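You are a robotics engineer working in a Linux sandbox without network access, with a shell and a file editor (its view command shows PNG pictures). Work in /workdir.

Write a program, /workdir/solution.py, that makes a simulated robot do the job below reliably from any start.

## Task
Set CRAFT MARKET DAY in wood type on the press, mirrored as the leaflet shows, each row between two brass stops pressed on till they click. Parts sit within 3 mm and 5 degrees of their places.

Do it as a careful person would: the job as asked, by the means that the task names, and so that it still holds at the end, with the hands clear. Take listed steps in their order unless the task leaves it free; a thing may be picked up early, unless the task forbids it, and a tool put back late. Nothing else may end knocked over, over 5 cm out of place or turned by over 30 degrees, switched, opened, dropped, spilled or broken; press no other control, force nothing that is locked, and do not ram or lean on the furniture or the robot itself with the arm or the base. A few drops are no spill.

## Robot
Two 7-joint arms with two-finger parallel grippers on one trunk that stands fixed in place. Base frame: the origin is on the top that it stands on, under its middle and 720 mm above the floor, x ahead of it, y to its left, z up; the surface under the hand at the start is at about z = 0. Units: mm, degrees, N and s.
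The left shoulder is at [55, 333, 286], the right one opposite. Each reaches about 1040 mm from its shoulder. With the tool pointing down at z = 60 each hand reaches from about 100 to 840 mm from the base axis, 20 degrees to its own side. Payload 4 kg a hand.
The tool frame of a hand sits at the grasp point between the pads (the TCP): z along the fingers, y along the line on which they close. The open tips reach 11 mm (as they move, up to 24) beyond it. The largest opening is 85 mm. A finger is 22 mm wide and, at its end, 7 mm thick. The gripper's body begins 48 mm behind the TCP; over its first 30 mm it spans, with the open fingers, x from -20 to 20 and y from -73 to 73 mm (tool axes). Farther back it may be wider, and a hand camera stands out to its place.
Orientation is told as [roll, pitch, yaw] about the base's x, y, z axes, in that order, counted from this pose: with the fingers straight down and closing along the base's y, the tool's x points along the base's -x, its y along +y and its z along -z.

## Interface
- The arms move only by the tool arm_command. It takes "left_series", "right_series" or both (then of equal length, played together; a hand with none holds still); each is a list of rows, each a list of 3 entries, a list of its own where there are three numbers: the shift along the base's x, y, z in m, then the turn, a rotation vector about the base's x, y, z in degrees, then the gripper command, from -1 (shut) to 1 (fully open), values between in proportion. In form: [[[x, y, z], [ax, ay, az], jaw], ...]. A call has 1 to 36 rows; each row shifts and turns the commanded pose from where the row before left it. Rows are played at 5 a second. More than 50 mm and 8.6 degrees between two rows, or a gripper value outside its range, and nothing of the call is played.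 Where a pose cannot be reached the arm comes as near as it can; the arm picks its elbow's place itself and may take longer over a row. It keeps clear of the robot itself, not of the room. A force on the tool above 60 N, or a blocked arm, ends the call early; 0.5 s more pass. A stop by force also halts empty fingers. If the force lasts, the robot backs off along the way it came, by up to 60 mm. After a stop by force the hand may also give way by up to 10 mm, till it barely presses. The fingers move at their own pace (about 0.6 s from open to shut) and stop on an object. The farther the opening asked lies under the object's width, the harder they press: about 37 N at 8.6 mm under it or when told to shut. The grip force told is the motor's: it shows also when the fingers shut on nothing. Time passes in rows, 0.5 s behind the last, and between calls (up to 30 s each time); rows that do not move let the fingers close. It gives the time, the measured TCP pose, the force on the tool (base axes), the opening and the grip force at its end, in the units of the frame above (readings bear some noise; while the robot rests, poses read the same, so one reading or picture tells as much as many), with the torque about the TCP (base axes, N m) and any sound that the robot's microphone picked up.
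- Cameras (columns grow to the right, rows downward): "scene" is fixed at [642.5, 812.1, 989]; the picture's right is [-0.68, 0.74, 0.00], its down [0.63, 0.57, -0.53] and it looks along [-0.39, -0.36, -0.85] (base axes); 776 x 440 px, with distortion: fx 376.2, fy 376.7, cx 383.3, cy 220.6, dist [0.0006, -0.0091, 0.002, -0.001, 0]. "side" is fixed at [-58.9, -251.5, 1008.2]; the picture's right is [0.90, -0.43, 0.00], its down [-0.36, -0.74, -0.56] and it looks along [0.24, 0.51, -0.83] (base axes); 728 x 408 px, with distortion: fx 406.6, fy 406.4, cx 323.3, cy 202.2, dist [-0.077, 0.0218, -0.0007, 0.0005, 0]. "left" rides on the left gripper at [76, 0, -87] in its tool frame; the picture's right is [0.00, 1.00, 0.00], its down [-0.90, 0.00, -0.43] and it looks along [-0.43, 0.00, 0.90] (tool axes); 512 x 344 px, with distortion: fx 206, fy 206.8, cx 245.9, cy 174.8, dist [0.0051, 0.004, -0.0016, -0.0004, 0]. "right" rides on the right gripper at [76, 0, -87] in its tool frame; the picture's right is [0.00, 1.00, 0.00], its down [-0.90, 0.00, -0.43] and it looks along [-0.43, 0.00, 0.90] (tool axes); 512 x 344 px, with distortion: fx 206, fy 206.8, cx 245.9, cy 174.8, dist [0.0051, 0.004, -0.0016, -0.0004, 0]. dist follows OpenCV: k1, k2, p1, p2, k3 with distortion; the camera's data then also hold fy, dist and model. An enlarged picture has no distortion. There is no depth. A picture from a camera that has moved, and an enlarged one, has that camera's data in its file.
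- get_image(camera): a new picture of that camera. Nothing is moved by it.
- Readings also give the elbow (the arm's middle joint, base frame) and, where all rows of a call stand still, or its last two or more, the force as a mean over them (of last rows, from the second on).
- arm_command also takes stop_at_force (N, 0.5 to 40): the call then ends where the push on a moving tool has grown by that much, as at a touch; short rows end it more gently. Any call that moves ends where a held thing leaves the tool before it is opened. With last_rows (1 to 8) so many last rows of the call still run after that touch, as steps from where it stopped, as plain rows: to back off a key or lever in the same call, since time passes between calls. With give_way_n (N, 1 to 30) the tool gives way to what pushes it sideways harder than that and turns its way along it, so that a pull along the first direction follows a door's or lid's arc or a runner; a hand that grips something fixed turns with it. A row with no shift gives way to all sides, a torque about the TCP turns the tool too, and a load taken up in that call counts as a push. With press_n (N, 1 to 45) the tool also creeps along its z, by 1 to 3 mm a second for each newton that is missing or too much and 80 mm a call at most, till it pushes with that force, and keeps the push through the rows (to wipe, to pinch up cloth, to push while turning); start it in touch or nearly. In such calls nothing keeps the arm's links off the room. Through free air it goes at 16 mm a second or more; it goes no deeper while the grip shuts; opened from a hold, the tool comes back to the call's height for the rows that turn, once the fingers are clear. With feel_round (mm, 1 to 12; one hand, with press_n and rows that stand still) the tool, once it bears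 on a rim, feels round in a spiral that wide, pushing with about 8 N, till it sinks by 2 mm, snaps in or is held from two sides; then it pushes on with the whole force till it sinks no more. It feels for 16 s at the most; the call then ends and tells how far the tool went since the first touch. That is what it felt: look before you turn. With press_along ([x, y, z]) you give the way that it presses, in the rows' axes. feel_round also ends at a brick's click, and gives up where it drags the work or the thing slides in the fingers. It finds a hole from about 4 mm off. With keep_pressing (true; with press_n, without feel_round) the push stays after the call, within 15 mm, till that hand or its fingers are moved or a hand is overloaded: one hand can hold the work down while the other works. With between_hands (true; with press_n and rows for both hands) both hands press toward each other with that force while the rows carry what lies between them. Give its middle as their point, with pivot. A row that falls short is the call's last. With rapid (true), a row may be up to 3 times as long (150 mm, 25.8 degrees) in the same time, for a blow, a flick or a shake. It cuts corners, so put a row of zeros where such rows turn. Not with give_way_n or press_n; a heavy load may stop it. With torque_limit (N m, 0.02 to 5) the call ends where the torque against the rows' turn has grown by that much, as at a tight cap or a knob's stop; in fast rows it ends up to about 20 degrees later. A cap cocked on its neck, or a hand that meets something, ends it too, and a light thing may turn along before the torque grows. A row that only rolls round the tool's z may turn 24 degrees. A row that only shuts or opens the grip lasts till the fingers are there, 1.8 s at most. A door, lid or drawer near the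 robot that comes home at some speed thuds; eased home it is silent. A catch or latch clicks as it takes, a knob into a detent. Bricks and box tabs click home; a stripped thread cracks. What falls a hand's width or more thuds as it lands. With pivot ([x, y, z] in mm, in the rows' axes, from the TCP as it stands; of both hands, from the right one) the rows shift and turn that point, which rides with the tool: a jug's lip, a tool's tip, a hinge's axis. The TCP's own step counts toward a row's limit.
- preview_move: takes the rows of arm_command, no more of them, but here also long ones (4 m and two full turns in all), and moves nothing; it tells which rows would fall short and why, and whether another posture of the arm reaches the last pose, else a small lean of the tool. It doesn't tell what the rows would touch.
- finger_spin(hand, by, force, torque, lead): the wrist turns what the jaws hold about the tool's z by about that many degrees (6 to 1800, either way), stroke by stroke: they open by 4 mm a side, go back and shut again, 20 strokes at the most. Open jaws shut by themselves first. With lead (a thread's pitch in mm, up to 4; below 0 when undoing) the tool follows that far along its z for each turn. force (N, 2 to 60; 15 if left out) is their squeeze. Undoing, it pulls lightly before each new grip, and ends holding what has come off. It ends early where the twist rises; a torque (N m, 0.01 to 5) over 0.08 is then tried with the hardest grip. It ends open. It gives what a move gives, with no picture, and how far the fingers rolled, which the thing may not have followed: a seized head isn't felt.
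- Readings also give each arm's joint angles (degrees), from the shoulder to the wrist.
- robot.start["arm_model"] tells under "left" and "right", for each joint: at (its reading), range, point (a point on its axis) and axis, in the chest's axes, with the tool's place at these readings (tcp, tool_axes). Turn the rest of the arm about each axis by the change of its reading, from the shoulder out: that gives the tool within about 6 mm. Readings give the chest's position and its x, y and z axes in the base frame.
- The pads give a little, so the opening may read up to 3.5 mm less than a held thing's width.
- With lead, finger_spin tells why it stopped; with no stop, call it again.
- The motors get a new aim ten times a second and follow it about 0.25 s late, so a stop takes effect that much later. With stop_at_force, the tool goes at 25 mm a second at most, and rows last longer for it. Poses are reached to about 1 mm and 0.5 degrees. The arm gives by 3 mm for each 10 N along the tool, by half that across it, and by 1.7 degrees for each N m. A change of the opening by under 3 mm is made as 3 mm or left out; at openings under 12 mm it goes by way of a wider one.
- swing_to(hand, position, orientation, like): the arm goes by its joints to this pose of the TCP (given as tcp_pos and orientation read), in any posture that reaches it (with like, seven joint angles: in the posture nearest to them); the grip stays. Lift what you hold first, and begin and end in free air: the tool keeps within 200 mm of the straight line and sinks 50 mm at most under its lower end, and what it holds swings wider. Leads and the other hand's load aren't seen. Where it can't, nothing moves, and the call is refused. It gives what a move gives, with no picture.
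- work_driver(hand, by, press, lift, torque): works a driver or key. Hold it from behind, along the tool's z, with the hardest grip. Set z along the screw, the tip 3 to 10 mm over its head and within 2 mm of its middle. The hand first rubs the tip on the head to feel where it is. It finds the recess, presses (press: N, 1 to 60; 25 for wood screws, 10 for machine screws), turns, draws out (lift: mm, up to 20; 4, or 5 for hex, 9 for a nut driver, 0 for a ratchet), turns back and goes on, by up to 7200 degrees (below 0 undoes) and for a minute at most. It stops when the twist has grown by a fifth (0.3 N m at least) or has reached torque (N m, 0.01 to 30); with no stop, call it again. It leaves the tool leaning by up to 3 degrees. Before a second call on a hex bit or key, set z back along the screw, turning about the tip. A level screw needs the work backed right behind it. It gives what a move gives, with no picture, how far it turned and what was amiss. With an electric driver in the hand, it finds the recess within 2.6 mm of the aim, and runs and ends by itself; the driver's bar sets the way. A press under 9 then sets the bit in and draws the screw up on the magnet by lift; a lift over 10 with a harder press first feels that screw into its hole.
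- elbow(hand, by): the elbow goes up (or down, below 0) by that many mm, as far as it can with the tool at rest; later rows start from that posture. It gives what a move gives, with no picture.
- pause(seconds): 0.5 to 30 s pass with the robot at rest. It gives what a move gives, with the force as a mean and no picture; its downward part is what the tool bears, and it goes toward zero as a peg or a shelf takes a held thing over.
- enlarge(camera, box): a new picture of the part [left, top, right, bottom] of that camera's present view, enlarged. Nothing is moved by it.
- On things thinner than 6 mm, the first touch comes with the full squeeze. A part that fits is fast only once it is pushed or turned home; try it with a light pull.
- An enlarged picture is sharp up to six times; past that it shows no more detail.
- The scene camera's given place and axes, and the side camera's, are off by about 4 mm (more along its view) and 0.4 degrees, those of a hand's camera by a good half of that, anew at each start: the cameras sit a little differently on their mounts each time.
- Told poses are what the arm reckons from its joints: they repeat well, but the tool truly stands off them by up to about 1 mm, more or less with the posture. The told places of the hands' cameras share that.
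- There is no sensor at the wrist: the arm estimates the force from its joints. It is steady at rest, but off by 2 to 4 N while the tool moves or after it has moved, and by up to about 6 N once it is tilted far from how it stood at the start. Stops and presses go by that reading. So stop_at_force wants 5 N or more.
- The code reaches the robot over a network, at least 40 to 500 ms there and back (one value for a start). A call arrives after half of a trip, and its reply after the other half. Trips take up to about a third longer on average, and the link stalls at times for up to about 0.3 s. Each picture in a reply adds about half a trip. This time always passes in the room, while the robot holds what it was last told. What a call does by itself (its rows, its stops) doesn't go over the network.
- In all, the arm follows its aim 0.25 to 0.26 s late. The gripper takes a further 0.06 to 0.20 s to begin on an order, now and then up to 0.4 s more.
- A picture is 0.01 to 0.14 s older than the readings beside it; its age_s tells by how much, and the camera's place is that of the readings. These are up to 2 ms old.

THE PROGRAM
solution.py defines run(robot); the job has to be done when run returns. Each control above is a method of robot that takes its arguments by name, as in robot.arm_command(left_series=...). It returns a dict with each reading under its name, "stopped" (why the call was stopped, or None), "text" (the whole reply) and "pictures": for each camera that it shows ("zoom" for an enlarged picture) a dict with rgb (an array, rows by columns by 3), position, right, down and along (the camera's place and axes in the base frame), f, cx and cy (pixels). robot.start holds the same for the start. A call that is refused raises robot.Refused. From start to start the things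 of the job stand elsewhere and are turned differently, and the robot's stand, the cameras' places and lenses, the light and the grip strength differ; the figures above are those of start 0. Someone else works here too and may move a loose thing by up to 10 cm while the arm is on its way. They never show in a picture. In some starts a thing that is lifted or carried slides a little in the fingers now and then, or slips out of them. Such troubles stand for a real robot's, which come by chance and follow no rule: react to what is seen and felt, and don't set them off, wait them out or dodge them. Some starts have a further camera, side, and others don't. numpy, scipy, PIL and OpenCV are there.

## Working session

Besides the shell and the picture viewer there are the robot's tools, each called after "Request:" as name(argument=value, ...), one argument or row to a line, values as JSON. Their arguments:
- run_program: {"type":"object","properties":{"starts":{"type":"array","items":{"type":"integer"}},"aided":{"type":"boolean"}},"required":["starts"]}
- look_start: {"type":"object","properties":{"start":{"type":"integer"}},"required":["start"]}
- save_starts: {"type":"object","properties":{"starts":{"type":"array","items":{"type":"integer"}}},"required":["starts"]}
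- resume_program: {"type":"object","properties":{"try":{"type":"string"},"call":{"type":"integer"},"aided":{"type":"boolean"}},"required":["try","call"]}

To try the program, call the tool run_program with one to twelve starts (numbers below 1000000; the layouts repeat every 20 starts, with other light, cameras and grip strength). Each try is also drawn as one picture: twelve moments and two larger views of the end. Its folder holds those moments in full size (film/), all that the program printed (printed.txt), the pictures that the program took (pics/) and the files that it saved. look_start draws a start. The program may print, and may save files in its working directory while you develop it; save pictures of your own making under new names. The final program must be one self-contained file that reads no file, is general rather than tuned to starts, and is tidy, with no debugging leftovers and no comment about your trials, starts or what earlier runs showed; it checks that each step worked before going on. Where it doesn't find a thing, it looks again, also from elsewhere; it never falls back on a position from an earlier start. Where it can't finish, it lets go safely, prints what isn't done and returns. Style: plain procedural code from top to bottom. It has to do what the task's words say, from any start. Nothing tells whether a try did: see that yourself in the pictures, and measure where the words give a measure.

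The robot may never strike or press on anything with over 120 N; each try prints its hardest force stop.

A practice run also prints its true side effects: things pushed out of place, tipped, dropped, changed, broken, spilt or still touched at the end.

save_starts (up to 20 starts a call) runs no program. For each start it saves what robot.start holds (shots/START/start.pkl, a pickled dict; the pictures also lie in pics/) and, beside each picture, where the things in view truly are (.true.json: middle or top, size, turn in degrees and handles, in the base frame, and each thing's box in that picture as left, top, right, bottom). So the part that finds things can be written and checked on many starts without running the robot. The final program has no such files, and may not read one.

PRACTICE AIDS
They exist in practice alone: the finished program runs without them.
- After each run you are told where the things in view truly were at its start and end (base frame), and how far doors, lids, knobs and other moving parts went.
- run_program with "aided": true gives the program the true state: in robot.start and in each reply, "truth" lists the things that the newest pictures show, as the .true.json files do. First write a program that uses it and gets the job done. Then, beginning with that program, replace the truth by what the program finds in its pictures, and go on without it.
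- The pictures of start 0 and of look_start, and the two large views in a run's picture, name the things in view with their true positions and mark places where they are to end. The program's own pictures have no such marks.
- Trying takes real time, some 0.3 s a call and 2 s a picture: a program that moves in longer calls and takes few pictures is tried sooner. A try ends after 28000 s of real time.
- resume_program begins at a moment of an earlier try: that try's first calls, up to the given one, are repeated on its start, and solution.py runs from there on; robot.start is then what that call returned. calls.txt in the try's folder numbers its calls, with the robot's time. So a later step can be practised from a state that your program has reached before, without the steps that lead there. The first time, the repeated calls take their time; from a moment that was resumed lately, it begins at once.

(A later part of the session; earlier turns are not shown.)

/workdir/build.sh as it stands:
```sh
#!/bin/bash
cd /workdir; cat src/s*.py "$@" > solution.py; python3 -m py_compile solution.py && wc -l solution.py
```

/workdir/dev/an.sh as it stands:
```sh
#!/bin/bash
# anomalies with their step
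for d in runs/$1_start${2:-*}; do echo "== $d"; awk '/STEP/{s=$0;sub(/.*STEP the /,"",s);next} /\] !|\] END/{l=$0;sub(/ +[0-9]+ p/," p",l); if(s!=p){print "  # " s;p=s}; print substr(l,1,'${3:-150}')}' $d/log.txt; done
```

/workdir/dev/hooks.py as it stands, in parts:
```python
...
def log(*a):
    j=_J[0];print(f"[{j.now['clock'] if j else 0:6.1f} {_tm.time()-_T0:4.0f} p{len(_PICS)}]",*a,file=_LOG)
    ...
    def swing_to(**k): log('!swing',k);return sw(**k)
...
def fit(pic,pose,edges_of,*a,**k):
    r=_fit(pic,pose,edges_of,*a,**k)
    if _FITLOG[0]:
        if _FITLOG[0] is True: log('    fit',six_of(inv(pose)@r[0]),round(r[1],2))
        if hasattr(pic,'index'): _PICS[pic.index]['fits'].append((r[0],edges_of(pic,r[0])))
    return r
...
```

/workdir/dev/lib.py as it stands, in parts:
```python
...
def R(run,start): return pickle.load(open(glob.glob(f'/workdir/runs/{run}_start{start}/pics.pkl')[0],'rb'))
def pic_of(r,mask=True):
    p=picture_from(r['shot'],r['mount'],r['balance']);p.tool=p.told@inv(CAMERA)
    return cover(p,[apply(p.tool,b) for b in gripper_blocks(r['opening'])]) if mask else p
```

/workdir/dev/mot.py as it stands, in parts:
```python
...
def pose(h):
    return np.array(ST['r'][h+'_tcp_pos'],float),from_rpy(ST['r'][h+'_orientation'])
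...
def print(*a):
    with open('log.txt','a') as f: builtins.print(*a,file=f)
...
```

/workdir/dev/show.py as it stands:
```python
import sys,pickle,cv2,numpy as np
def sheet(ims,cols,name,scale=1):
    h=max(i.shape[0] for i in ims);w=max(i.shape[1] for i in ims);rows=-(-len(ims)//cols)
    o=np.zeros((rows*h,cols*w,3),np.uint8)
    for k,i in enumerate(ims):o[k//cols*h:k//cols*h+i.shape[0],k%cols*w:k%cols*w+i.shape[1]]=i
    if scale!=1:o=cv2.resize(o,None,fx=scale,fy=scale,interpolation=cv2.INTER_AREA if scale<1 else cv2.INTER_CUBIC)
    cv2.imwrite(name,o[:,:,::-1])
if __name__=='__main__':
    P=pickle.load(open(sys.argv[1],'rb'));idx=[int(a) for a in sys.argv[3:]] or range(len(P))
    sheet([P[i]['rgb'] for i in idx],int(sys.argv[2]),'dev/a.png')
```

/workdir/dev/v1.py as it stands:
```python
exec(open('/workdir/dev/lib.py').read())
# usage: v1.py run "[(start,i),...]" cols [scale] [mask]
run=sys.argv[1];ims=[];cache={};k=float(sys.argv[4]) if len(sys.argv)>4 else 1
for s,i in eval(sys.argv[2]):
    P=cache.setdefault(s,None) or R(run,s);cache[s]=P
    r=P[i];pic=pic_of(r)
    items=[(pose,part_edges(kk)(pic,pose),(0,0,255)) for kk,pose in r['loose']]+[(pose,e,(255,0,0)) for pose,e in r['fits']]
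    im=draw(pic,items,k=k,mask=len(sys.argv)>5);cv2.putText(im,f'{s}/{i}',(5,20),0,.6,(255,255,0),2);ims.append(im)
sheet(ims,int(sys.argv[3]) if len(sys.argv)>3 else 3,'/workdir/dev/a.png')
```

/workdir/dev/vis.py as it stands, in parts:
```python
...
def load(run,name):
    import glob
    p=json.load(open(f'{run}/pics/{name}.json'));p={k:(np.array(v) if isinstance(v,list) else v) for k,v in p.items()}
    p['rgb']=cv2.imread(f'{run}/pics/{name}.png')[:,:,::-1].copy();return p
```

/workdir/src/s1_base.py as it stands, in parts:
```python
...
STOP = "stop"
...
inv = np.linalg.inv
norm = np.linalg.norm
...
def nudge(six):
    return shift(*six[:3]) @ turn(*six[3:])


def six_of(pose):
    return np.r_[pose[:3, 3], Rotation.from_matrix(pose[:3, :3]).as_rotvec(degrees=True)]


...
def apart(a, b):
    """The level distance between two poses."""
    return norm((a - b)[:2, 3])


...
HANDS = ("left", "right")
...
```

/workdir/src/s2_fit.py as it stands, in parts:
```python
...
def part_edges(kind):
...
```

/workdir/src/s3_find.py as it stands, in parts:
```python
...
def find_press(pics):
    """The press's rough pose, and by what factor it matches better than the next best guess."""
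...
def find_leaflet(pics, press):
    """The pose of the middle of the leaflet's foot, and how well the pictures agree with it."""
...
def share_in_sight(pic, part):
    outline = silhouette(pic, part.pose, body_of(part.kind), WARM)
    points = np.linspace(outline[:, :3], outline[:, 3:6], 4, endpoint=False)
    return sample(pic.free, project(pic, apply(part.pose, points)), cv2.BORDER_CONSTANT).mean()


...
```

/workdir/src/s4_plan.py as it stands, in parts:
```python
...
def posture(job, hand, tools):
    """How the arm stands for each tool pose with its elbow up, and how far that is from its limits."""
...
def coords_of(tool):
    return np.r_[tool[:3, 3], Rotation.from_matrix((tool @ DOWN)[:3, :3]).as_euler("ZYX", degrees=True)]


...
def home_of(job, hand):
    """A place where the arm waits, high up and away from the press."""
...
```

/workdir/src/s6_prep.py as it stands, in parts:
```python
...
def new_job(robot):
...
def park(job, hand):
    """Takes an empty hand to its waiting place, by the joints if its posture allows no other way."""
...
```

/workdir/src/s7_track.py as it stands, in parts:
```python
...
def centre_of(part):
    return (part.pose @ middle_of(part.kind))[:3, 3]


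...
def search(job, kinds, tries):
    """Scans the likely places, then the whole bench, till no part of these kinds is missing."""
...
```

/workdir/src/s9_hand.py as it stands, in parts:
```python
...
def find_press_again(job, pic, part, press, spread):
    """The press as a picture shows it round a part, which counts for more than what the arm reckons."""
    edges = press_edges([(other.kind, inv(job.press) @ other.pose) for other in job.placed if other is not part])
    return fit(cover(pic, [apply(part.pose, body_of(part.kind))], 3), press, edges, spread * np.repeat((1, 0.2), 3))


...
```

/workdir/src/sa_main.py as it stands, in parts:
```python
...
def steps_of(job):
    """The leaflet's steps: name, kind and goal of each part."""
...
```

```bash
cd /workdir && cat > dev/flip.py <<'EOF'
import re,glob,sys
for d in sorted(glob.glob(f'runs/{sys.argv[1]}_start*')):
    last={}
    for l in open(d+'/log.txt'):
        m=re.search(r'travel (left|right) (\[.*?\]) (True|False) \[(.*?)\]',l)
        if m:
            q=[float(x) for x in m[4].split()];h=m[1]
            if h in last and (last[h][0][5]>0)!=(q[5]>0): print(d[5:],'\n   ',last[h][1],'\n   ',l.strip())
            last[h]=(q,l.strip())
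EOF
python3 dev/flip.py 018; python3 dev/flip.py 017; grep -h swing runs/01[78]*/log.txt | cut -c1-200
```

```text
018_start41 
    [ 845.6  627 p104]    travel right [ 844.  194.  310. -120.    0.    0.] True [  7.  22.  55.  87. -18.  80.  18.] 
    [ 883.5  654 p105]    travel right [246.  40.  89.   0.  30.  -0.] True [ 18.  36. -38. 129. -26.  -2.  70.]
018_start41 
    [ 883.5  654 p105]    travel right [246.  40.  89.   0.  30.  -0.] True [ 18.  36. -38. 129. -26.  -2.  70.] 
    [ 893.0  662 p106]    travel right [  9. -72.  89.  -0.  30.  -0.] True [ 78.  42.   2.  99. -38.  13.  49.] 0
018_start42 
    [ 886.1  677 p109]    travel left [-384.  -82.  310.  -20.    0.    0.] True [-41.  19.  41.  86. -12.  79.  13.] 
    [ 928.9  712 p115]    travel left [-442.   29.   88.  -13.   45.   -0.] True [-38.  39.  16. 130. -22. -30.  -7.]
018_start43 
    [ 480.6  381 p64]    travel left [-384.  -84.  310.  -20.    0.    0.] True [-48.  18.  31.  86. -10.  79.  10.] 
    [ 516.4  408 p68]    travel left [-438.   99.   88.   -9.   45.   -0.] True [-30.  42.  14. 120. -52. -25.  13.]
018_start44 
    [ 668.4  510 p74]    travel left [-283. -275.   89.  120.   30.    0.] True [ -62.   36.   22.  117.   14.   50. -139.] 
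    [ 687.9  526 p75]    travel left [-43. -72.  89. 180.  30.   0.] True [-37.  28.  22. 139. 145. -48.   0.] 0
018_start45 
    [ 910.0  666 p96]    travel left [-100.   26.  216.  165.   30.    0.] True [-71.  17. -37. 118. -10.  71. 144.] 
    [ 918.9  671 p97]    travel left [-159.  -97.  141.   60.   40.    0.] True [ -15.   22.  -11.  139. -150.  -58.    8.]
018_start47 
    [ 610.5  454 p65]    travel left [-358.   97.  310.  -40.    0.    0.] True [-30.  18.  27.  86.  -8.  78.   8.] 
    [ 662.9  492 p71]    travel left [-361.   88.   88.   -2.   40.   -0.] True [-12.  35.  20. 136. -67. -25.   8.]
018_start47 
    [ 717.1  533 p78]    travel left [-322.   -1.   87.   30.  -10.    0.] True [ -88.   32.  -31.  118. -168.  -39.  111.] 0 
    [ 734.9  543 p78]    travel left [-337.  -10.   92. -150.   50.    0.] True [-91.  52. -11.  92. -21.  78. 153.]
018_start47 
    [1218.3  917 p124]    travel left [-221. -153.   91.  105.   50.    0.] True [ -34.   44.   15.  124.   18.   58. -162.] 
    [1239.8  934 p125]    travel left [-83. -72.  91. 180.  50.   0.] True [-56.  42.  18. 133. 153. -60.  11.] 0
018_start48 
    [ 559.1  429 p67]    travel left [-353.  -15.  310.  -30.    0.    0.] True [-40.  18.  27.  86.  -8.  78.   8.] 
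    [ 597.3  457 p71]    travel left [-469.   65.   88.  -21.   40.    0.] True [-49.  38.   7. 120. -20. -18.   5.]
018_start48 
    [ 597.3  457 p71]    travel left [-469.   65.   88.  -21.   40.    0.] True [-49.  38.   7. 120. -20. -18.   5.] 
    [ 613.5  469 p72]    travel left [ -4. -72.  88. 180.  40.   0.] True [-67.  35. -16. 138. -23.  42. 162.] 0
018_start52 
    [ 690.0  516 p75] !  travel left [ 10. -72.  88.  -0.  40.  -0.] False [-72.  66. -17.  51.   2. 102. 160.] 60 
    [ 704.0  527 p75]    travel left [ 10. -72.  88.  -0.  40.  -0.] True [  42.   38.  -32.  140. -144.  -55.  -18.] 250
018_start52 
    [ 726.2  545 p80]    travel left [-292. -184.   92.  154.   50.   -0.] True [ -77.   50.    2.   98. -170.  -81.    9.] 
    [ 750.8  564 p81]    travel left [-57. -72.  92. 180.  50.   0.] True [-88.  45. -27. 137.  -5.  48. 156.] 0
018_start52 
    [ 887.9  667 p97]    travel left [-83. -72.  91. 180.  50.   0.] True [-96.  48. -36. 132.   4.  52. 146.] 0 
    [ 903.4  684 p99]    travel left [-167. -187.   91.  120.   50.    0.] True [ -63.   43.  -14.  130. -153.  -62.   -6.] 0
018_start53 
    [1065.0  829 p121]    travel left [-113. -169.   91.   75.   50.    0.] True [  23.   46.   38.  137.   -4.   49. -144.] 
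    [1083.1  844 p122]    travel left [-83. -72.  91. 180.  50.   0.] True [-49.  42.  17. 130. 147. -64.   6.] 0
017_start6 
    [ 805.7  537 p92]    travel left [ 203. -162.   84.  150.   50.    0.] True [ 64.  81. -48.  34.  10.  37.  54.] 
    [ 818.4  546 p93]    travel left [-83. -72.  84. 180.  50.   0.] True [ 59.  46. -11. 117.  25. -30.  -0.] 0
017_start6 
    [ 818.4  546 p93]    travel left [-83. -72.  84. 180.  50.   0.] True [ 59.  46. -11. 117.  25. -30.  -0.] 0 
    [ 836.2  559 p95]    travel left [-73. -72.  70. 180.   0.   0.] True [ 71.  57. -11.  61.  10.  64.   9.]
```

```bash
cd /workdir && cat > dev/t_swing.py <<'EOF'


def run(robot):
    job = new_job(robot)
    job.press, _ = find_press(job.views)
    job.leaflet, _ = find_leaflet(job.views, job.press)
    for hand in HANDS:
        job.home[hand] = home_of(job, hand)
    h='left';park(job,h);home=job.home[h];b=posture(job,h,home[None]).bearing[0]*job.base_sign[h]
    def sw(like,dz=0):
        t=job.now['clock']
        try:
            job.now=robot.swing_to(hand=h,position=(home[:3,3]+(0,0,dz)).tolist(),orientation=[0.,0.,float(coords_of(home)[3])],like=like)
            print(round(t,1),job.now['clock'],job.now[h+'_joint angles'],job.now[h+'_elbow'],[l for l in job.now['text'].split('\n') if not l.startswith(('left','right','clock','chest'))])
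        except robot.Refused as e: print('refused',e)
    print(job.now[h+'_joint angles'])
    sw([float(b)-20,19,-25,85,-172,-78,173])
    sw([float(b),0,0,105,0,75,0])
EOF
./build.sh dev/t_swing.py
```

```text
1783 solution.py
```

Request:
run_program(
  starts=[2],
)

```text
start 2: the program ran to its end; ended at 17 s after 4 calls; force stops 0; side effects: none; picture: runs/019_start2/film.png
truly, at the start (base frame, mm): wooden letter c middle [91.0, 731.0, 12.0], turned 137.0 degrees; wooden letter r middle [373.0, -133.0, 12.0], turned -91.0 degrees; wooden letter a middle [360.0, 608.0, 12.0], turned -83.0 degrees; wooden letter f middle [235.0, -93.0, 12.0], turned -119.0 degrees; wooden letter t middle [92.0, 614.0, 12.0], turned -70.0 degrees; wooden letter m middle [119.0, 52.0, 12.0], turned -90.0 degrees; wooden letter a middle [319.0, 799.0, 12.0], turned -103.0 degrees; wooden letter r middle [258.0, 1.0, 12.0], turned -25.0 degrees; wooden letter k middle [296.0, 715.0, 12.0], turned -125.0 degrees; wooden letter e middle [369.0, -9.0, 12.0], turned -58.0 degrees; wooden letter t middle [268.0, 635.0, 12.0], turned -90.0 degrees; wooden letter d middle [408.0, 117.0, 12.0], turned -70.0 degrees; wooden letter a middle [194.0, 76.0, 12.0], turned -107.0 degrees; wooden letter y middle [193.0, 624.0, 12.0], turned -57.0 degrees; brass stop middle [136.0, 146.0, 7.0], turned -147.0 degrees; brass stop middle [260.0, 117.0, 7.0], turned -83.0 degrees
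truly, at the end (base frame, mm): wooden letter c middle [91.0, 731.0, 12.0], turned 137.0 degrees; wooden letter r middle [373.0, -133.0, 12.0], turned -91.0 degrees; wooden letter a middle [360.0, 608.0, 12.0], turned -83.0 degrees; wooden letter f middle [235.0, -93.0, 12.0], turned -119.0 degrees; wooden letter t middle [92.0, 614.0, 12.0], turned -70.0 degrees; wooden letter m middle [119.0, 52.0, 12.0], turned -90.0 degrees; wooden letter a middle [319.0, 799.0, 12.0], turned -103.0 degrees; wooden letter r middle [258.0, 1.0, 12.0], turned -25.0 degrees; wooden letter k middle [296.0, 715.0, 12.0], turned -125.0 degrees; wooden letter e middle [369.0, -9.0, 12.0], turned -58.0 degrees; wooden letter t middle [268.0, 635.0, 12.0], turned -90.0 degrees; wooden letter d middle [408.0, 117.0, 12.0], turned -70.0 degrees; wooden letter a middle [194.0, 76.0, 12.0], turned -107.0 degrees; wooden letter y middle [193.0, 624.0, 12.0], turned -57.0 degrees; brass stop middle [136.0, 146.0, 7.0], turned -147.0 degrees; brass stop middle [260.0, 117.0, 7.0], turned -83.0 degrees
[-67.4, 17.0, 3.8, 85.4, -1.0, 77.6, 1.3]
5.0 16.5 [-88.8, 19.1, -26.5, 85.1, -171.3, -77.8, 171.6] [57.1, 465.0, 684.1] []
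refused it found no way there; nothing moved
```

View /workdir/runs/019_start2/film.png

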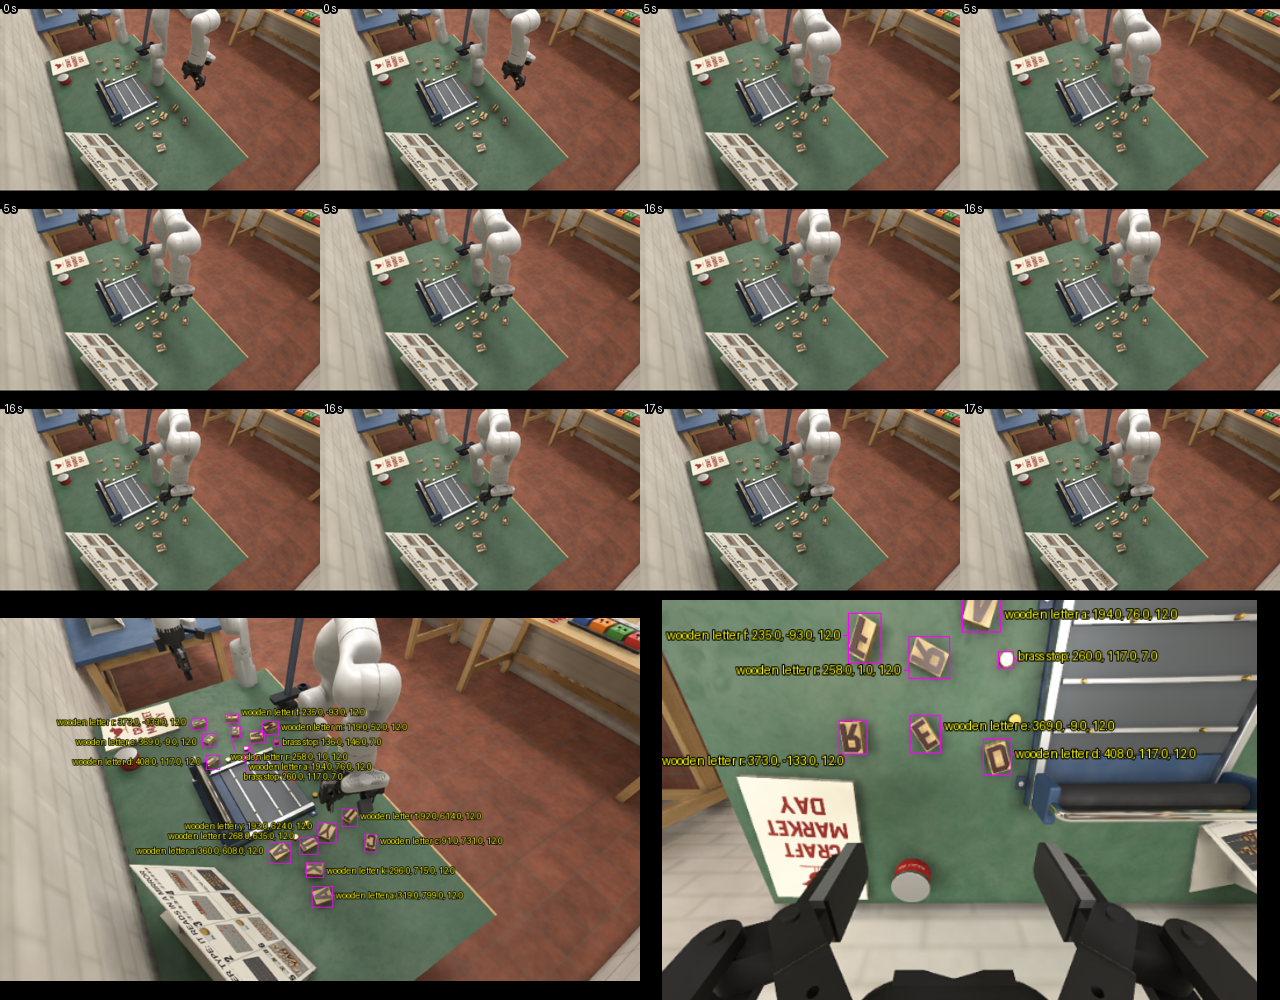

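```bash
cd /workdir && cat > dev/seat.py <<'EOF'
import re,glob,sys,numpy as np
np.set_printoptions(precision=2,suppress=True,linewidth=200)
rows=[]
for run in sys.argv[1:]:
  for d in sorted(glob.glob(f'runs/{run}_start*')):
    L=open(d+'/log.txt').read().split('\n');plan=None;s=None
    for i,l in enumerate(L):
        m=re.search(r' plan (\w+) (left|right) \S+ \S+ \[(.*?)\]',l)
        if m: plan=(m[1],m[2],float(m[3].split()[4]))
        m=re.search(r'(sight|slid) \[(.*?)\] in hand \[(.*?)\]',l)
        if m: s=(np.array(m[2].split(),float),np.array(m[3].split(),float))
        m=re.search(r"play \w+ \{'stop_at_force': 5\} \[(.*?)\] \[(.*?)\] \S+ (.*)",l)
        if m:
            p=np.array(m[1].split(),float);ok='seat_letter False' not in L[i+1]
            ip=next((re.search(r'in_place \w+ (\w+) \[(.*?)\]',x) for x in L[i+1:i+7] if 'in_place' in x),None)
            rows.append((d[5:],plan,p[2],s[0][2],s[1][2],'stopped' in m[3],ok,ip and ip[2],s[1][3:]))
h=np.array([r[2] for r in rows]);print(len(rows));print(np.histogram(h,np.arange(-3,7,.5)))
for t in sorted({r[1][2] for r in rows}):
    q=[r for r in rows if r[1][2]==t];a=np.array([r[2] for r in q]);b=np.array([r[2]+r[3] for r in q]);print(t,len(q),a.mean().round(2),a.std().round(2),'arm',b.mean().round(2),b.std().round(2))
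for r in rows:
    if r[2]>1.7: print(r[0],r[1],r[2],'arm',round(r[2]+r[3],2),r[4],r[5],r[6],r[7],r[8])
EOF
python3 dev/seat.py 018 017 016 2>&1 | cut -c1-200
```

```text
206
(array([ 2,  6, 18, 44, 41, 23, 16, 20, 10,  7, 12,  3,  1,  1,  0,  1,  0,  0,  0]), array([-3. , -2.5, -2. , -1.5, -1. , -0.5,  0. ,  0.5,  1. ,  1.5,  2. ,  2.5,  3. ,  3.5,  4. ,  4.5,  5. ,  5.5,
-20.0 13 -0.87 0.75 arm -0.51 0.94
-10.0 14 -1.06 0.76 arm -0.95 0.52
0.0 76 -0.7 1.09 arm -1.0 0.99
10.0 40 -0.53 0.75 arm -0.86 0.97
20.0 27 -0.45 1.17 arm -1.01 1.04
30.0 15 1.44 1.26 arm 0.46 1.67
40.0 12 1.88 0.69 arm 0.86 0.83
45.0 6 1.93 0.91 arm 0.8 0.27
50.0 3 0.68 0.59 arm 0.29 0.36
018_start41 ('A', 'left', 30.0) 2.15 arm -0.03 2.13 True False None [-0.36  0.72 -0.03]
018_start41 ('A', 'left', 30.0) 2.1 arm -0.06 1.96 True False None [-0.41  0.24 -0.02]
018_start41 ('A', 'left', 30.0) 2.35 arm 0.09 1.94 True False None [-0.47  0.04 -0.08]
018_start41 ('A', 'left', 30.0) 2.31 arm 0.13 1.92 True False None [-0.55 -0.1  -0.12]
018_start41 ('R', 'right', 0.0) 3.13 arm -1.11 1.65 True False None [-0.28 -0.17 -0.13]
018_start42 ('D', 'right', 0.0) 2.58 arm -0.38 3.53 True False None [ 0.17  0.03 -0.07]
018_start42 ('A', 'left', 45.0) 2.9 arm 1.04 0.55 True False None [-0.28 -2.19  0.23]
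018_start42 ('A', 'left', 45.0) 2.19 arm 1.0 0.52 True False None [-0.22 -2.21  0.26]
018_start42 ('A', 'left', 45.0) 2.42 arm 0.98 0.52 True False None [-0.21 -2.19  0.23]
018_start42 ('A', 'left', 45.0) 2.69 arm 0.93 0.61 True False None [-0.15 -2.32  0.28]
018_start45 ('A', 'left', 30.0) 2.21 arm 0.57 0.97 True False None [0.01 1.97 0.  ]
018_start45 ('A', 'left', 30.0) 1.83 arm 0.71 0.92 True True  0.55  0.51  0.98 -0.33  0.96  0.05 [ 0.04  1.82 -0.  ]
018_start45 ('K', 'left', 40.0) 2.12 arm 0.73 -0.15 True False None [-0.04 -0.1   0.05]
018_start47 ('D', 'right', 20.0) 2.04 arm -0.74 0.56 True False None [-0.01  0.09  0.12]
018_start47 ('A', 'left', 40.0) 2.28 arm 1.03 0.76 True False None [-0.11 -1.42  0.3 ]
018_start47 ('A', 'left', 40.0) 1.97 arm 0.86 0.76 True True -0.51 -0.38  0.93 -0.38  0.22 -0.23 [-0.03 -1.65  0.34]
018_start48 ('A', 'left', 40.0) 1.84 arm 1.86 -0.27 True True -0.08 -0.46  1.11 -0.5   0.18  0.02 [-0.2   0.58 -0.2 ]
018_start52 ('D', 'right', 20.0) 2.03 arm -0.67 0.09 True False None [0.3  0.69 0.24]
018_start52 ('A', 'left', 40.0) 2.2 arm 1.02 0.28 True False None [-0.09 -0.65 -0.23]
018_start52 ('A', 'left', 40.0) 1.97 arm 0.74 0.45 True True -0.13 -0.1   1.31 -0.18  0.27  0.09 [-0.1  -0.67 -0.23]
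017_start6 ('D', 'right', 30.0) 4.75 arm 6.19 -0.51 True False None [ 0.11  0.83 -0.1 ]
017_start6 ('A', 'right', 40.0) 3.71 arm 3.04 1.21 True False None [-0.29 -0.04  0.22]
```

```bash
cd /workdir && cat > dev/ip.py <<'EOF'
exec(open('/workdir/dev/lib.py').read())
out=[]
for s in (41,42,43,44,45,47,48,49,52,53):
    P=R('018',s)
    for i,r in enumerate(P):
        letters=[(k,p) for k,p in r['placed'] if k!=STOP]
        if not letters or not r['fits'] or r['opening']<55 or r['opening']>62: continue
        pic=pic_of(r);job=Record(press=r['press'],placed=[])
        steps=steps_of(job)
        for k,p in r['placed']:
            st=min((t for t in steps if t.kind==k),key=lambda t:apart(t.goal,p));job.placed.append(Record(**vars(st),pose=st.goal))
        for part in job.placed:
            if part.kind==STOP or share_in_sight(pic,part)<0.7 or norm(centre_of(part)-pic.pose[:3,3])>260: continue
            press,ps=find_press_again(job,pic,part,job.press,1.5)
            if ps<.45: continue
            g=press@inv(job.press)@part.goal;res=[]
            for off in ([0]*6,[0,0,4,0,0,0],[0,0,2.5,7,0,0],[0,0,4,0,12,0],[0,3,0,0,0,0],[0,0,0,0,0,6]):
                e=g@inv(nudge(np.array(off,float)))
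                a,sa=fit(pic,e,part_edges(part.kind),(2,.12,.06,.05,.05,.1),[(0,4,1)])
                b,sb=fit(pic,e,part_edges(part.kind),(2,2,1.5,2,2,2),[(0,4,1),(1,2,1),(2,4,1)])
                res.append((sa,sb,*six_of(inv(e)@a),*six_of(inv(e)@b)))
            out.append((s,i,part.name,part is job.placed[-1],norm(centre_of(part)-pic.pose[:3,3]),np.array(res)))
pickle.dump(out,open('dev/ip.pkl','wb'));print(len(out))
EOF
time python3 dev/ip.py
```

```text
1305
real	3m30.966s
user	3m30.357s
sys	0m0.540s
```

```bash
cd /workdir && cat > dev/ip2.py <<'EOF'
import pickle,numpy as np
np.set_printoptions(precision=2,suppress=True,linewidth=200)
o=pickle.load(open('dev/ip.pkl','rb'))
for name,sel in(('last',[r for r in o if r[3]]),('others',[r for r in o if not r[3]])):
    A=np.array([r[5] for r in sel]);print(name,len(A))
    for k,n in enumerate(('ok','z4','tiltx7','tilty12','y3','yaw6')):
        sa,sb=A[:,k,0],A[:,k,1]
        print(f'{n:8}','sa',np.percentile(sa,[1,5,25,50,75,95,99]),'sb-sa',np.percentile(sb-sa,[1,5,25,50,75,95,99]),'pass',[np.mean((sa>t)&(sb-sa<u)).round(2) for t,u in((.55,.12),(.6,.15),(.6,.1),(.65,1))],'old',np.mean((sb>.5)&(abs(A[:,k,8:])<(4,2,2.8,3,3,3)).all(1)).round(2))
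    print('free',np.percentile(abs(A[:,0,8:]),[50,90,99],axis=0));print('x',np.percentile(A[:,0,2],[0,1,10,50,90,99,100]))
EOF
python3 dev/ip2.py
```

```text
last 188
ok       sa [0.69 0.73 0.8  0.83 0.88 0.94 0.96] sb-sa [-0.03 -0.01 -0.    0.    0.01  0.07  0.11] pass [np.float64(0.99), np.float64(0.99), np.float64(0.98), np.float64(0.99)] old 1.0
z4       sa [0.33 0.44 0.61 0.7  0.77 0.88 0.94] sb-sa [-0.02  0.01  0.08  0.14  0.21  0.39  0.55] pass [np.float64(0.45), np.float64(0.52), np.float64(0.36), np.float64(0.65)] old 0.46
tiltx7   sa [0.19 0.24 0.3  0.37 0.44 0.54 0.6 ] sb-sa [0.24 0.28 0.41 0.46 0.52 0.59 0.63] pass [np.float64(0.0), np.float64(0.0), np.float64(0.0), np.float64(0.01)] old 0.19
tilty12  sa [0.2  0.3  0.44 0.55 0.62 0.7  0.79] sb-sa [-0.05  0.01  0.08  0.17  0.35  0.51  0.63] pass [np.float64(0.31), np.float64(0.26), np.float64(0.19), np.float64(0.17)] old 0.16
y3       sa [0.18 0.22 0.31 0.35 0.42 0.52 0.55] sb-sa [0.33 0.36 0.43 0.48 0.54 0.62 0.68] pass [np.float64(0.0), np.float64(0.0), np.float64(0.0), np.float64(0.0)] old 0.0
yaw6     sa [0.25 0.28 0.33 0.38 0.42 0.48 0.5 ] sb-sa [0.29 0.35 0.41 0.46 0.52 0.6  0.63] pass [np.float64(0.0), np.float64(0.0), np.float64(0.0), np.float64(0.0)] old 0.0
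free [[0.45 0.18 0.63 0.2  0.35 0.16]
 [1.19 0.42 1.2  0.49 0.82 0.37]
 [1.82 0.66 1.81 1.41 1.52 0.72]]
x [-3.14 -1.98 -1.16 -0.16  0.6   1.4   1.51]
others 1117
ok       sa [0.4  0.53 0.65 0.72 0.8  0.89 0.98] sb-sa [-0.04 -0.02  0.    0.    0.02  0.11  0.19] pass [np.float64(0.9), np.float64(0.87), np.float64(0.83), np.float64(0.76)] old 0.95
z4       sa [0.18 0.23 0.35 0.48 0.59 0.74 0.84] sb-sa [-0.02  0.02  0.13  0.26  0.38  0.5   0.58] pass [np.float64(0.17), np.float64(0.15), np.float64(0.11), np.float64(0.15)] old 0.49
tiltx7   sa [0.13 0.18 0.27 0.36 0.47 0.63 0.76] sb-sa [0.01 0.1  0.25 0.34 0.43 0.54 0.6 ] pass [np.float64(0.03), np.float64(0.03), np.float64(0.02), np.float64(0.04)] old 0.14
tilty12  sa [0.14 0.22 0.31 0.4  0.5  0.68 0.75] sb-sa [-0.02  0.03  0.14  0.24  0.35  0.52  0.59] pass [np.float64(0.08), np.float64(0.08), np.float64(0.05), np.float64(0.07)] old 0.13
y3       sa [0.17 0.19 0.24 0.29 0.37 0.48 0.6 ] sb-sa [0.16 0.23 0.35 0.44 0.5  0.58 0.65] pass [np.float64(0.0), np.float64(0.0), np.float64(0.0), np.float64(0.0)] old 0.01
yaw6     sa [0.21 0.26 0.32 0.36 0.4  0.47 0.53] sb-sa [0.04 0.15 0.29 0.38 0.47 0.58 0.63] pass [np.float64(0.0), np.float64(0.0), np.float64(0.0), np.float64(0.0)] old 0.02
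free [[0.43 0.25 0.47 0.27 0.35 0.2 ]
 [1.22 0.68 1.16 0.71 1.19 0.48]
 [2.95 1.03 1.91 1.31 4.96 0.8 ]]
x [-3.24 -1.95 -0.78  0.04  0.68  1.46  3.29]
```

```bash
cd /workdir && dev/an.sh 018 41 190 | awk '!/preview/' | tail -75; cat runs/018_start41/printed.txt
```

```text
== runs/018_start41
  # right stop of MARKET
[ 142.7 p17] ! doubt stop
[ 142.7 p17] ! picked False 27.9 [0. 0. 0. 0. 0. 0.]
  # C of CRAFT
[ 223.5 p24] !   play left [-5. 70. 88. -4. 10.  0.] [-1.1, 0.8, -1.1] 8.4 ['stopped in row 23 (left hand): the held thing left the tool; the commanded pose is now the measured one']
[ 223.5 p24] !  travel left [66. 72. 87.  0. 10.  0.] False [ 60.  26.  56. 140. -26.  27. -70.] 0
[ 226.9 p24] ! carry False
[ 226.9 p24] ! deliver None
[ 226.9 p24] ! free_hand False [66. 72. 88. -0. 10.  0.]
[ 251.2 p29] !match_any ['C'] [-75.  62.  22.] [26, 27, 28] ('C', array([306.9, 366.9,  35.4]), 9, np.float64(1.0))
[ 251.2 p29] !stray C [-68.  68.  24.   9.  -1.  -7.] lean 9 low 20.3
[ 251.2 p29] !plan relay C right 3.09 50.8 [ 3.  0. 28.  0. 10.  0.] [-65.  64.  52.  -5.   9.   9.] [243.  40.  31.   0.  10.  -0.]
  # R of CRAFT
[ 319.2 p35] !   play right [318.  61.  86. -91.  -0.   0.] [0.8, 1.3, -0.7] 20.8 ['stopped in row 4 (right hand): the held thing left the tool; the commanded pose is now the measured one']
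[ 319.2 p35] !  travel right [31. 72. 86.  0.  0.  0.] False [ 60.  30.  11. 115. -10.  36. -44.] 0
[ 322.5 p35] ! carry False
[ 322.5 p35] ! deliver None
[ 322.5 p35] ! free_hand False [32. 71. 85.  0. -0.  0.]
  # F of CRAFT
[ 492.4 p59] ! slid [ 0.22 -0.53 -0.25 -0.   -0.26  0.04] in hand [-3.35  0.2   2.94  0.19  2.8  -0.03]
  # A of MARKET
[ 588.6 p71] ! seat_letter False
[ 596.4 p73] ! seat_letter False
[ 604.4 p75] ! seat_letter False
[ 612.0 p77] ! seat_letter False
[ 613.1 p77] ! deliver None
[ 613.1 p77] ! free_hand True [44. -1. 88. -0. 31. -1.]
  # A of DAY
[ 837.9 p104] !plan relay A left 4.01 39 [  0.   5.  29. -90. -20.   0.] [ 263. -128.   29.  -97.  -20.   -0.] [240.  45.  29. -90. -20.   0.]
  # Y of DAY
[ 937.4 p113] !  travel left [117.  58.  93. -15.  20.  -0.] False [-90.  50. -30. 134.  -2.  49. 152.] 
  # left stop of CRAFT
[ 997.5 p121] ! sight failed
[ 999.0 p123] ! sight failed
[1000.5 p125] ! sight failed
[1002.0 p127] ! sight failed
[1003.4 p127] ! deliver None
[1003.4 p127] ! free_hand True [-93.  73.  88.  -0.  -0.   0.]
[1056.2 p133] ! take_back the A of MARKET
  # A of MARKET
[1056.2 p133] !stray A [39. -1. 22. -1.  4. -0.] lean 5 low 19.9
[1056.2 p133] !plan relay A right 2.57 50.8 [-1.  0. 25.  0. -5.  0.] [39.  0. 47. -0. -1. -1.] [239.  40.  28.   0.  -5.   0.]
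[1083.7 p134] !stray R [ 4.  0. 21.  1.  1. -0.] lean 2 low 20.6
[1083.7 p134] !plan relay R right 2.46 50.8 [ 0.  0. 25.  0.  0.  0.] [ 5. -0. 46. -0.  1.  1.] [ 160. -200.   28.    0.    0.    0.]
[1104.5 p135] !stray K [-31.   0.  21.   0.   0.  -0.] lean 0 low 21.2
[1104.5 p135] !plan relay K right 3.13 50.8 [ 0.  0. 25.  0.  0.  0.] [-30.   0.  46.  -0.   0.   0.] [240. 120.  28.  30.   0.   0.]
[1125.3 p136] !stray E [-63.   1.  20.  -0.  -0.  -0.] lean 0 low 20.2
[1125.3 p136] !plan relay E right 2.96 50.8 [ 1.  0. 25.  0.  5.  0.] [-62.   1.  45.  -0.   5.  -0.] [  81. -279.   28.   30.    5.    0.]
[1129.9 p136] ! can_deliver False
[1129.9 p136] ! picked False 58.9 [0. 0. 0. 0. 0. 0.]
[1129.9 p136] !stray E [-63.   1.  20.  -0.  -0.  -0.] lean 0 low 20.2
[1129.9 p136] !plan relay E right 3.09 50.8 [ 1.  0. 25.  0.  5.  0.] [-62.   1.  45.  -0.   5.  -0.] [321.  80.  28.   0.   5.  -0.]
[1157.1 p137] !stray T [-92.   0.  20.   0.   0.  -0.] lean 0 low 19.8
[1157.1 p137] !plan relay T right 3.21 50.8 [ 2.  0. 25.  0. 10.  0.] [-89.   0.  45.  -0.  10.   0.] [ 121. -278.   28.   60.   10.    0.]
  # R of MARKET
[1230.9 p145] ! seat_letter False
  # left stop of CRAFT
[1344.2 p163] ! sight failed
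[1345.7 p165] ! sight failed
[1347.4 p167] ! sight failed
[1348.8 p169] ! sight failed
[1350.3 p169] ! deliver None
[1350.3 p169] ! free_hand True [-93.  72.  86.   0.   0.   0.]
[1405.9 p175] !   play left [-210.   28.   88. -171.   -0.    0.] [0.2, 1.0, -0.9] 0.0 ['stopped in row 4 (left hand): the held thing left the tool; the commanded pose is now the measured on
[1405.9 p175] !  travel left [-94.  72.  88. 180.   0.   0.] False [-59.  22. -23. 135.  20.  27. 101.] 0
[1405.9 p175] ! carry False
[1405.9 p175] ! deliver None
[1405.9 p175] ! free_hand False [-210.   28.   88. -171.   -0.    0.]
[1461.2 p183] ! doubt stop
[1479.1 p187] !match_any ['stop'] [-189.   -3.   22.] [184, 185, 186] ('stop', array([236.9, 490.4,  17.9]), 94, np.float64(0.6))
[1479.1 p187] ! picked False 27.9 [-0.  0.  0.  0.  0.  0.]
[1479.1 p187] !stray stop [-187.  -10.   18.  -99.   48.   90.] lean 94 low 7.5
[1479.1 p187] !plan relay stop left 6.32 20 [19.  0. 26.  0. 45.  0.] [-207.    9.   34.  -73.  -46.   26.] [-256.   31.   29. -150.   45.    0.]
[1486.0 p187] END
Gave up: row 11 steps farther than a row can; nothing moved
Not done: the left stop of CRAFT, the left stop of MARKET, the left stop of DAY
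```

```bash
cd /workdir && grep -n -A14 "STEP the left stop of CRAFT" runs/018_start41/log.txt | cut -c1-170 | head -60; python3 dev/v1.py 018 "[(41,119),(41,120),(41,162),(41,184),(41,185),(41,186)]" 3 0.8
```

```text
532:[ 978.1  723 p118] STEP the left stop of CRAFT
533-[ 978.1  723 p118]  plan stop left 0.8 20 [-4.  0. 27.  0.  0.  0.] [-221.   42.   28. -135.    0.   -0.] [-94.  72.  52.   0.   0.   0.]
534-[ 986.3  727 p118]    travel left [-221.   42.   88. -135.    0.   -0.] True [-69.  26. -37. 131.  30.  31.  54.] 
535-[ 989.9  730 p119]     play left {'stop_at_force': 8} [-1.06 -0.71 -0.57] [-0.2, 0.2, 0.4] 27.6 []
536-[ 993.3  732 p119]   picked True 20.1 [ 0.61 -0.09 -0.22 -0.22  0.07  0.15]
537-[ 997.5  736 p119]    travel left [-94.  72.  88.   0.   0.   0.] True [-13.  18.   1. 138.  -1.  24. -75.] 0
538-[ 997.5  738 p121]     held [-0.23  0.16  0.06 -0.03 -0.07  0.  ] 0.54
539-[ 997.5  738 p121]     fit [ 0.91 -0.52 -2.11  0.36  0.51 -0.08] 0.51
540-[ 997.5  738 p121] ! sight failed
541-[ 999.0  740 p123]     held [-0.22  0.16  0.08 -0.04 -0.09  0.  ] 0.51
542-[ 999.0  740 p123]     fit [ 0.35 -0.62 -1.38  0.1   0.66 -0.1 ] 0.51
543-[ 999.0  740 p123] ! sight failed
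544-[1000.5  742 p125]     held [-0.25  0.14  0.06 -0.06 -0.06 -0.  ] 0.53
545-[1000.5  742 p125]     fit [ 0.3  -0.65 -1.28  0.04  0.64 -0.12] 0.5
546-[1000.5  742 p125] ! sight failed
--
735:[1325.2  993 p160] STEP the left stop of CRAFT
736-[1325.2  994 p160]  plan stop left 1.32 20 [-4.  0. 27.  0.  0.  0.] [-284.    0.   27.    0.    0.    0.] [-94.  72.  52.   0.   0.   0.]
737-[1332.1  997 p160]    travel right [ 844.  194.  310. -120.    0.    0.] True [ -5.  18.  35.  86. -11.  79.  11.] 
738-[1334.9  998 p160]    travel left [-284.    0.   88.    0.    0.    0.] True [-29.  25.  33. 130. -26.  32.  -8.] 
739-[1339.0 1000 p161]     play left {'stop_at_force': 8} [-1.71 -0.27  0.95] [0.5, 0.0, -0.8] 27.6 []
740-[1341.7 1002 p161]   picked True 20.1 [-0.5  -0.02  1.08 -0.02 -0.09 -0.1 ]
741-[1344.2 1004 p161]    travel left [-94.  72.  88.   0.   0.   0.] True [ 13.  20.  34. 139. -26.  26. -47.] 0
742-[1344.2 1005 p163]     held [-0.28  0.1   0.05 -0.04 -0.04 -0.  ] 0.54
743-[1344.2 1005 p163]     fit [ 1.09 -0.66 -1.71  0.33  0.35 -0.1 ] 0.52
744-[1344.2 1005 p163] ! sight failed
745-[1345.7 1007 p165]     held [-0.32  0.1   0.06 -0.07  0.02  0.  ] 0.4
746-[1345.7 1007 p165]     fit [ 0.61 -0.61 -1.24  0.18  0.46 -0.08] 0.53
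747-[1345.7 1007 p165] ! sight failed
748-[1347.4 1009 p167]     held [-0.33  0.09  0.07 -0.09  0.01 -0.  ] 0.44
749-[1347.4 1009 p167]     fit [ 0.96 -0.64 -1.59  0.27  0.39 -0.08] 0.52
--
816:[1386.7 1036 p174] STEP the left stop of CRAFT
817-[1386.7 1037 p174]  plan stop left 1.23 20 [ 4.  0. 27.  0.  0.  0.] [-284.   -1.   27. -165.    0.    0.] [-94.  72.  52. 180.   0.   0.]
818-[1396.4 1042 p174]     elbow {'hand': 'left', 'by': 52.09812902327212} [61.9, 536.0, 652.7] [110.1, 495.1, 670.1] None
819-[1398.1 1042 p174]    travel left [-284.   -1.   88. -165.    0.    0.] True [-71.  24. -21. 129.  18.  30. 111.] 
820-[1401.6 1044 p175]     play left {'stop_at_force': 8} [-0.25  0.57 -0.45] [1.4, 0.9, -0.6] 27.6 []
821-[1404.4 1046 p175]   picked True 19.5 [ 0.95 -0.01 -0.38  0.01 -0.    0.18]
822-[1405.9 1047 p175] !   play left [-210.   28.   88. -171.   -0.    0.] [0.2, 1.0, -0.9] 0.0 ['stopped in row 4 (left hand): the held thing left the tool; the commande
823-[1405.9 1047 p175] !  travel left [-94.  72.  88. 180.   0.   0.] False [-59.  22. -23. 135.  20.  27. 101.] 0
824-[1405.9 1047 p175] ! carry False
825-[1405.9 1047 p175] ! deliver None
826-[1405.9 1047 p175] ! free_hand False [-210.   28.   88. -171.   -0.    0.]
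827-[1410.4 1049 p175]    travel left [-270.   11.  171. -165.   20.    0.] True [-89.  25. -32. 112.  -2.  60. 133.] 
828-[1410.4 1050 p176]  scan [-210.   28.   20.] True [] 3 [[-210.0, 28.0], [751.0, -25.0], [32.0, 71.0], [185.0, 248.0], [66.0, 72.0], [219.0, -61.0], [219.0, -61.0]]
829-[1420.1 1055 p176]     elbow {'hand': 'left', 'by': 59.491697747502826} [70.2, 102.0, 638.9] [128.1, 158.1, 664.2] None
830-[1422.9 1056 p176]    travel left [117.  58.  93. -15.  20.  -0.] True [  70.   27.   26.  128.   10.   38. -128.] 
--
890:[1458.3 1076 p182] STEP the left stop of CRAFT
891-[1458.3 1076 p182]  plan stop left 1.72 20 [ 7.  0. 29.  0. 10.  0.] [-198.   -3.   29.  180.   10.   -0.] [-96.  72.  53. 180.  10.   0.]
892-[1461.2 1078 p182]    travel left [-198.   -3.   89.  180.   10.   -0.] True [-70.  23. -23. 133.   3.  33. 135.] 
893-[1461.2 1078 p183] ! doubt stop
894-[1469.0 1081 p183]    travel left [-160.   51.  171.   60.   20.    0.] True [  30.   21.   56.  122.   -1.   56. -124.] 
895-[1469.0 1082 p184]  scan [-191.   -3.   20.] True ['stop'] 2 [[-189.0, -3.0], [-210.0, 28.0], [751.0, -25.0], [32.0, 71.0], [185.0, 248.0], [66.0, 72.0], [219.0, -61.
896-[1472.5 1083 p184]    travel left [-164.   -9.  118.  -15.    0.    0.] True [ -8.   9.  34. 143. -10.  30. -25.] 
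897-[1472.5 1084 p185]  scan [-189.   -3.   22.] True ['stop'] 2 [[-193.0, -3.0], [-189.0, -3.0], [-210.0, 28.0], [751.0, -25.0], [32.0, 71.0], [185.0, 248.0], [66.0, 72.
898-[1475.7 1085 p185]    travel left [-189.  -28.  118.  -90.    0.    0.] True [-28.   9.  20. 142.  -6.  29.  53.] 
899-[1475.7 1086 p186]  scan [-189.   -3.   22.] True ['stop'] 2 [[-191.0, -3.0], [-193.0, -3.0], [-189.0, -3.0], [-210.0, 28.0], [751.0, -25.0], [32.0, 71.0], [185.0, 24
900-[1479.1 1087 p186]    travel left [-229.  -14.  112. -165.   10.    0.] True [-57.  18.   2. 131. -12.  39. 145.] 
901-[1479.1 1088 p187]  scan [-189.   -3.   22.] True ['stop'] 2 [[-191.0, -3.0], [-191.0, -3.0], [-193.0, -3.0], [-189.0, -3.0], [-210.0, 28.0], [751.0, -25.0], [32.0, 7
```

View /workdir/dev/a.png

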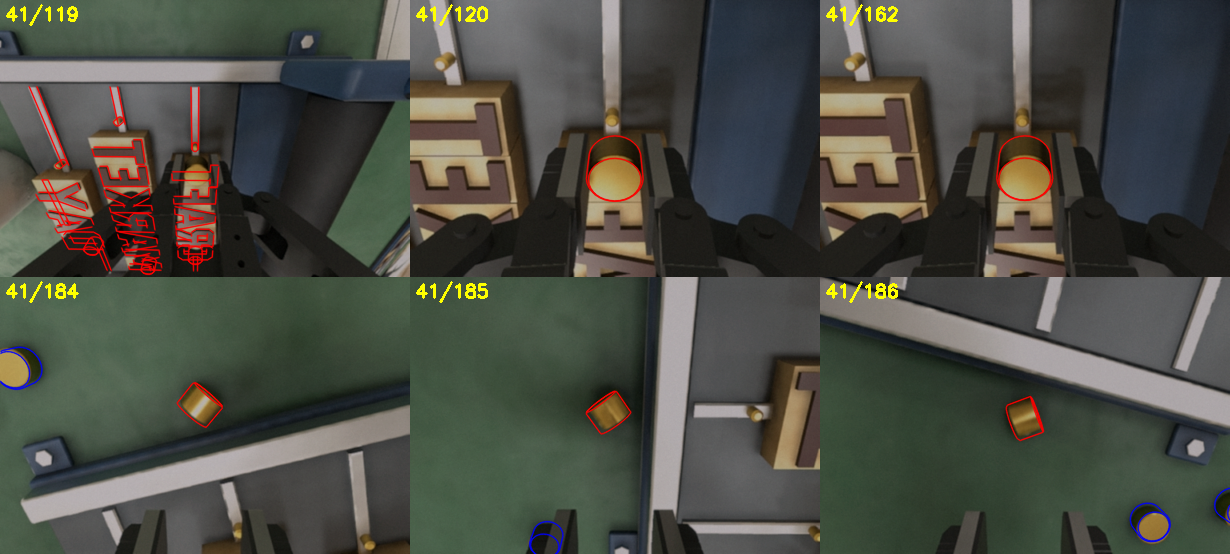

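```bash
cd /workdir && dev/an.sh 018 48 170 | awk '!/preview/' | tail -40; cat runs/018_start48/printed.txt; dev/an.sh 018 52 170 | awk '!/preview/' | tail -40;  cat runs/018_start52/printed.txt; python3 dev/v1.py 018 "[(48,86),(48,87),(48,88),(48,89),(48,90),(48,91)]" 3 0.8 m
```

```text
== runs/018_start48
  # right stop of CRAFT
[ 110.7 p13] ! doubt stop
[ 121.2 p14] ! picked False 28.1 [0. 0. 0. 0. 0. 0.]
  # Y of DAY
[ 679.8 p86] ! take_back the E of MARKET
  # E of MARKET
[ 679.8 p86] !stray E [-64.  -0.  21.  -0.   6.   0.] lean 6 low 19.0
[ 679.8 p86] !plan relay E left 3.13 50.8 [ -5.   0.  24. 180.  20.   0.] [ -66.   -0.   45. -180.   14.    0.] [236.   2.  27. 150.  20.   0.]
[ 701.2 p87] !stray T [-91.  -0.  19.   0.  -0.   0.] lean 0 low 18.8
[ 701.2 p87] !plan relay T left 3.05 50.8 [ -3.   0.  28. 180.  10.   0.] [ -94.   -0.   47. -180.   10.   -0.] [237. 120.  31. 180.  10.   0.]
[ 706.2 p88] ! doubt T
[ 769.9 p96] ! picked False 58.9 [-0.  0.  0.  0.  0.  0.]
  # T of MARKET
[ 841.2 p105] !  travel left [ 250. -366.  195.  -90.   40.    0.] False [-58.  17.   2.  86.  -0.  77.   1.] 
[ 841.2 p105] !  travel left [ 250. -366.  195.  -90.   40.    0.] False [-58.  17.   2.  86.  -0.  77.   1.] 
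[ 910.1 p114] !plan None T
[ 913.9 p114] END
Gave up: a part that is needed can't be found or reached
Not done: the T of MARKET, the left stop of CRAFT, the left stop of MARKET, the left stop of DAY
== runs/018_start52
  # F of CRAFT
[ 303.9 p33] ! doubt F
[ 325.6 p35] ! picked False 58.7 [0. 0. 0. 0. 0. 0.]
  # M of MARKET
[ 397.9 p43] !plan relay M left 3.33 46 [ -0.  -4.  28.  90. -20.   0.] [ 361. -136.   28. -116.  -20.    0.] [ 244.  -38.   28. -150.  -20.   -0.]
  # D of DAY
[ 655.0 p71] ! seat_letter False
  # A of DAY
[ 690.0 p75] !  travel left [ 10. -72.  88.  -0.  40.  -0.] False [-72.  66. -17.  51.   2. 102. 160.] 0
[ 690.0 p75] !  travel left [ 10. -72.  88.  -0.  40.  -0.] False [-72.  66. -17.  51.   2. 102. 160.] 60
[ 709.3 p77] ! seat_letter False
  # left stop of DAY
[ 887.9 p99] ! deliver None
[ 887.9 p99] ! free_hand True [-82. -73.  91. 180.  50.  -0.]
[ 922.1 p101] !  travel left [ 36.  27.  93. 150.  20.  -0.] False [ -31.   15.  -33.  140. -163.  -29.  119.] 
[ 929.9 p101] !  travel left [ 36.  27.  93. 150.  20.  -0.] False [ -68.   19.  -25.   85. -172.  -78.  172.] 
[ 946.5 p101] END
Gave up: 500.24253095665347 is not a number from -400 to 400
Not done: the left stop of DAY
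```

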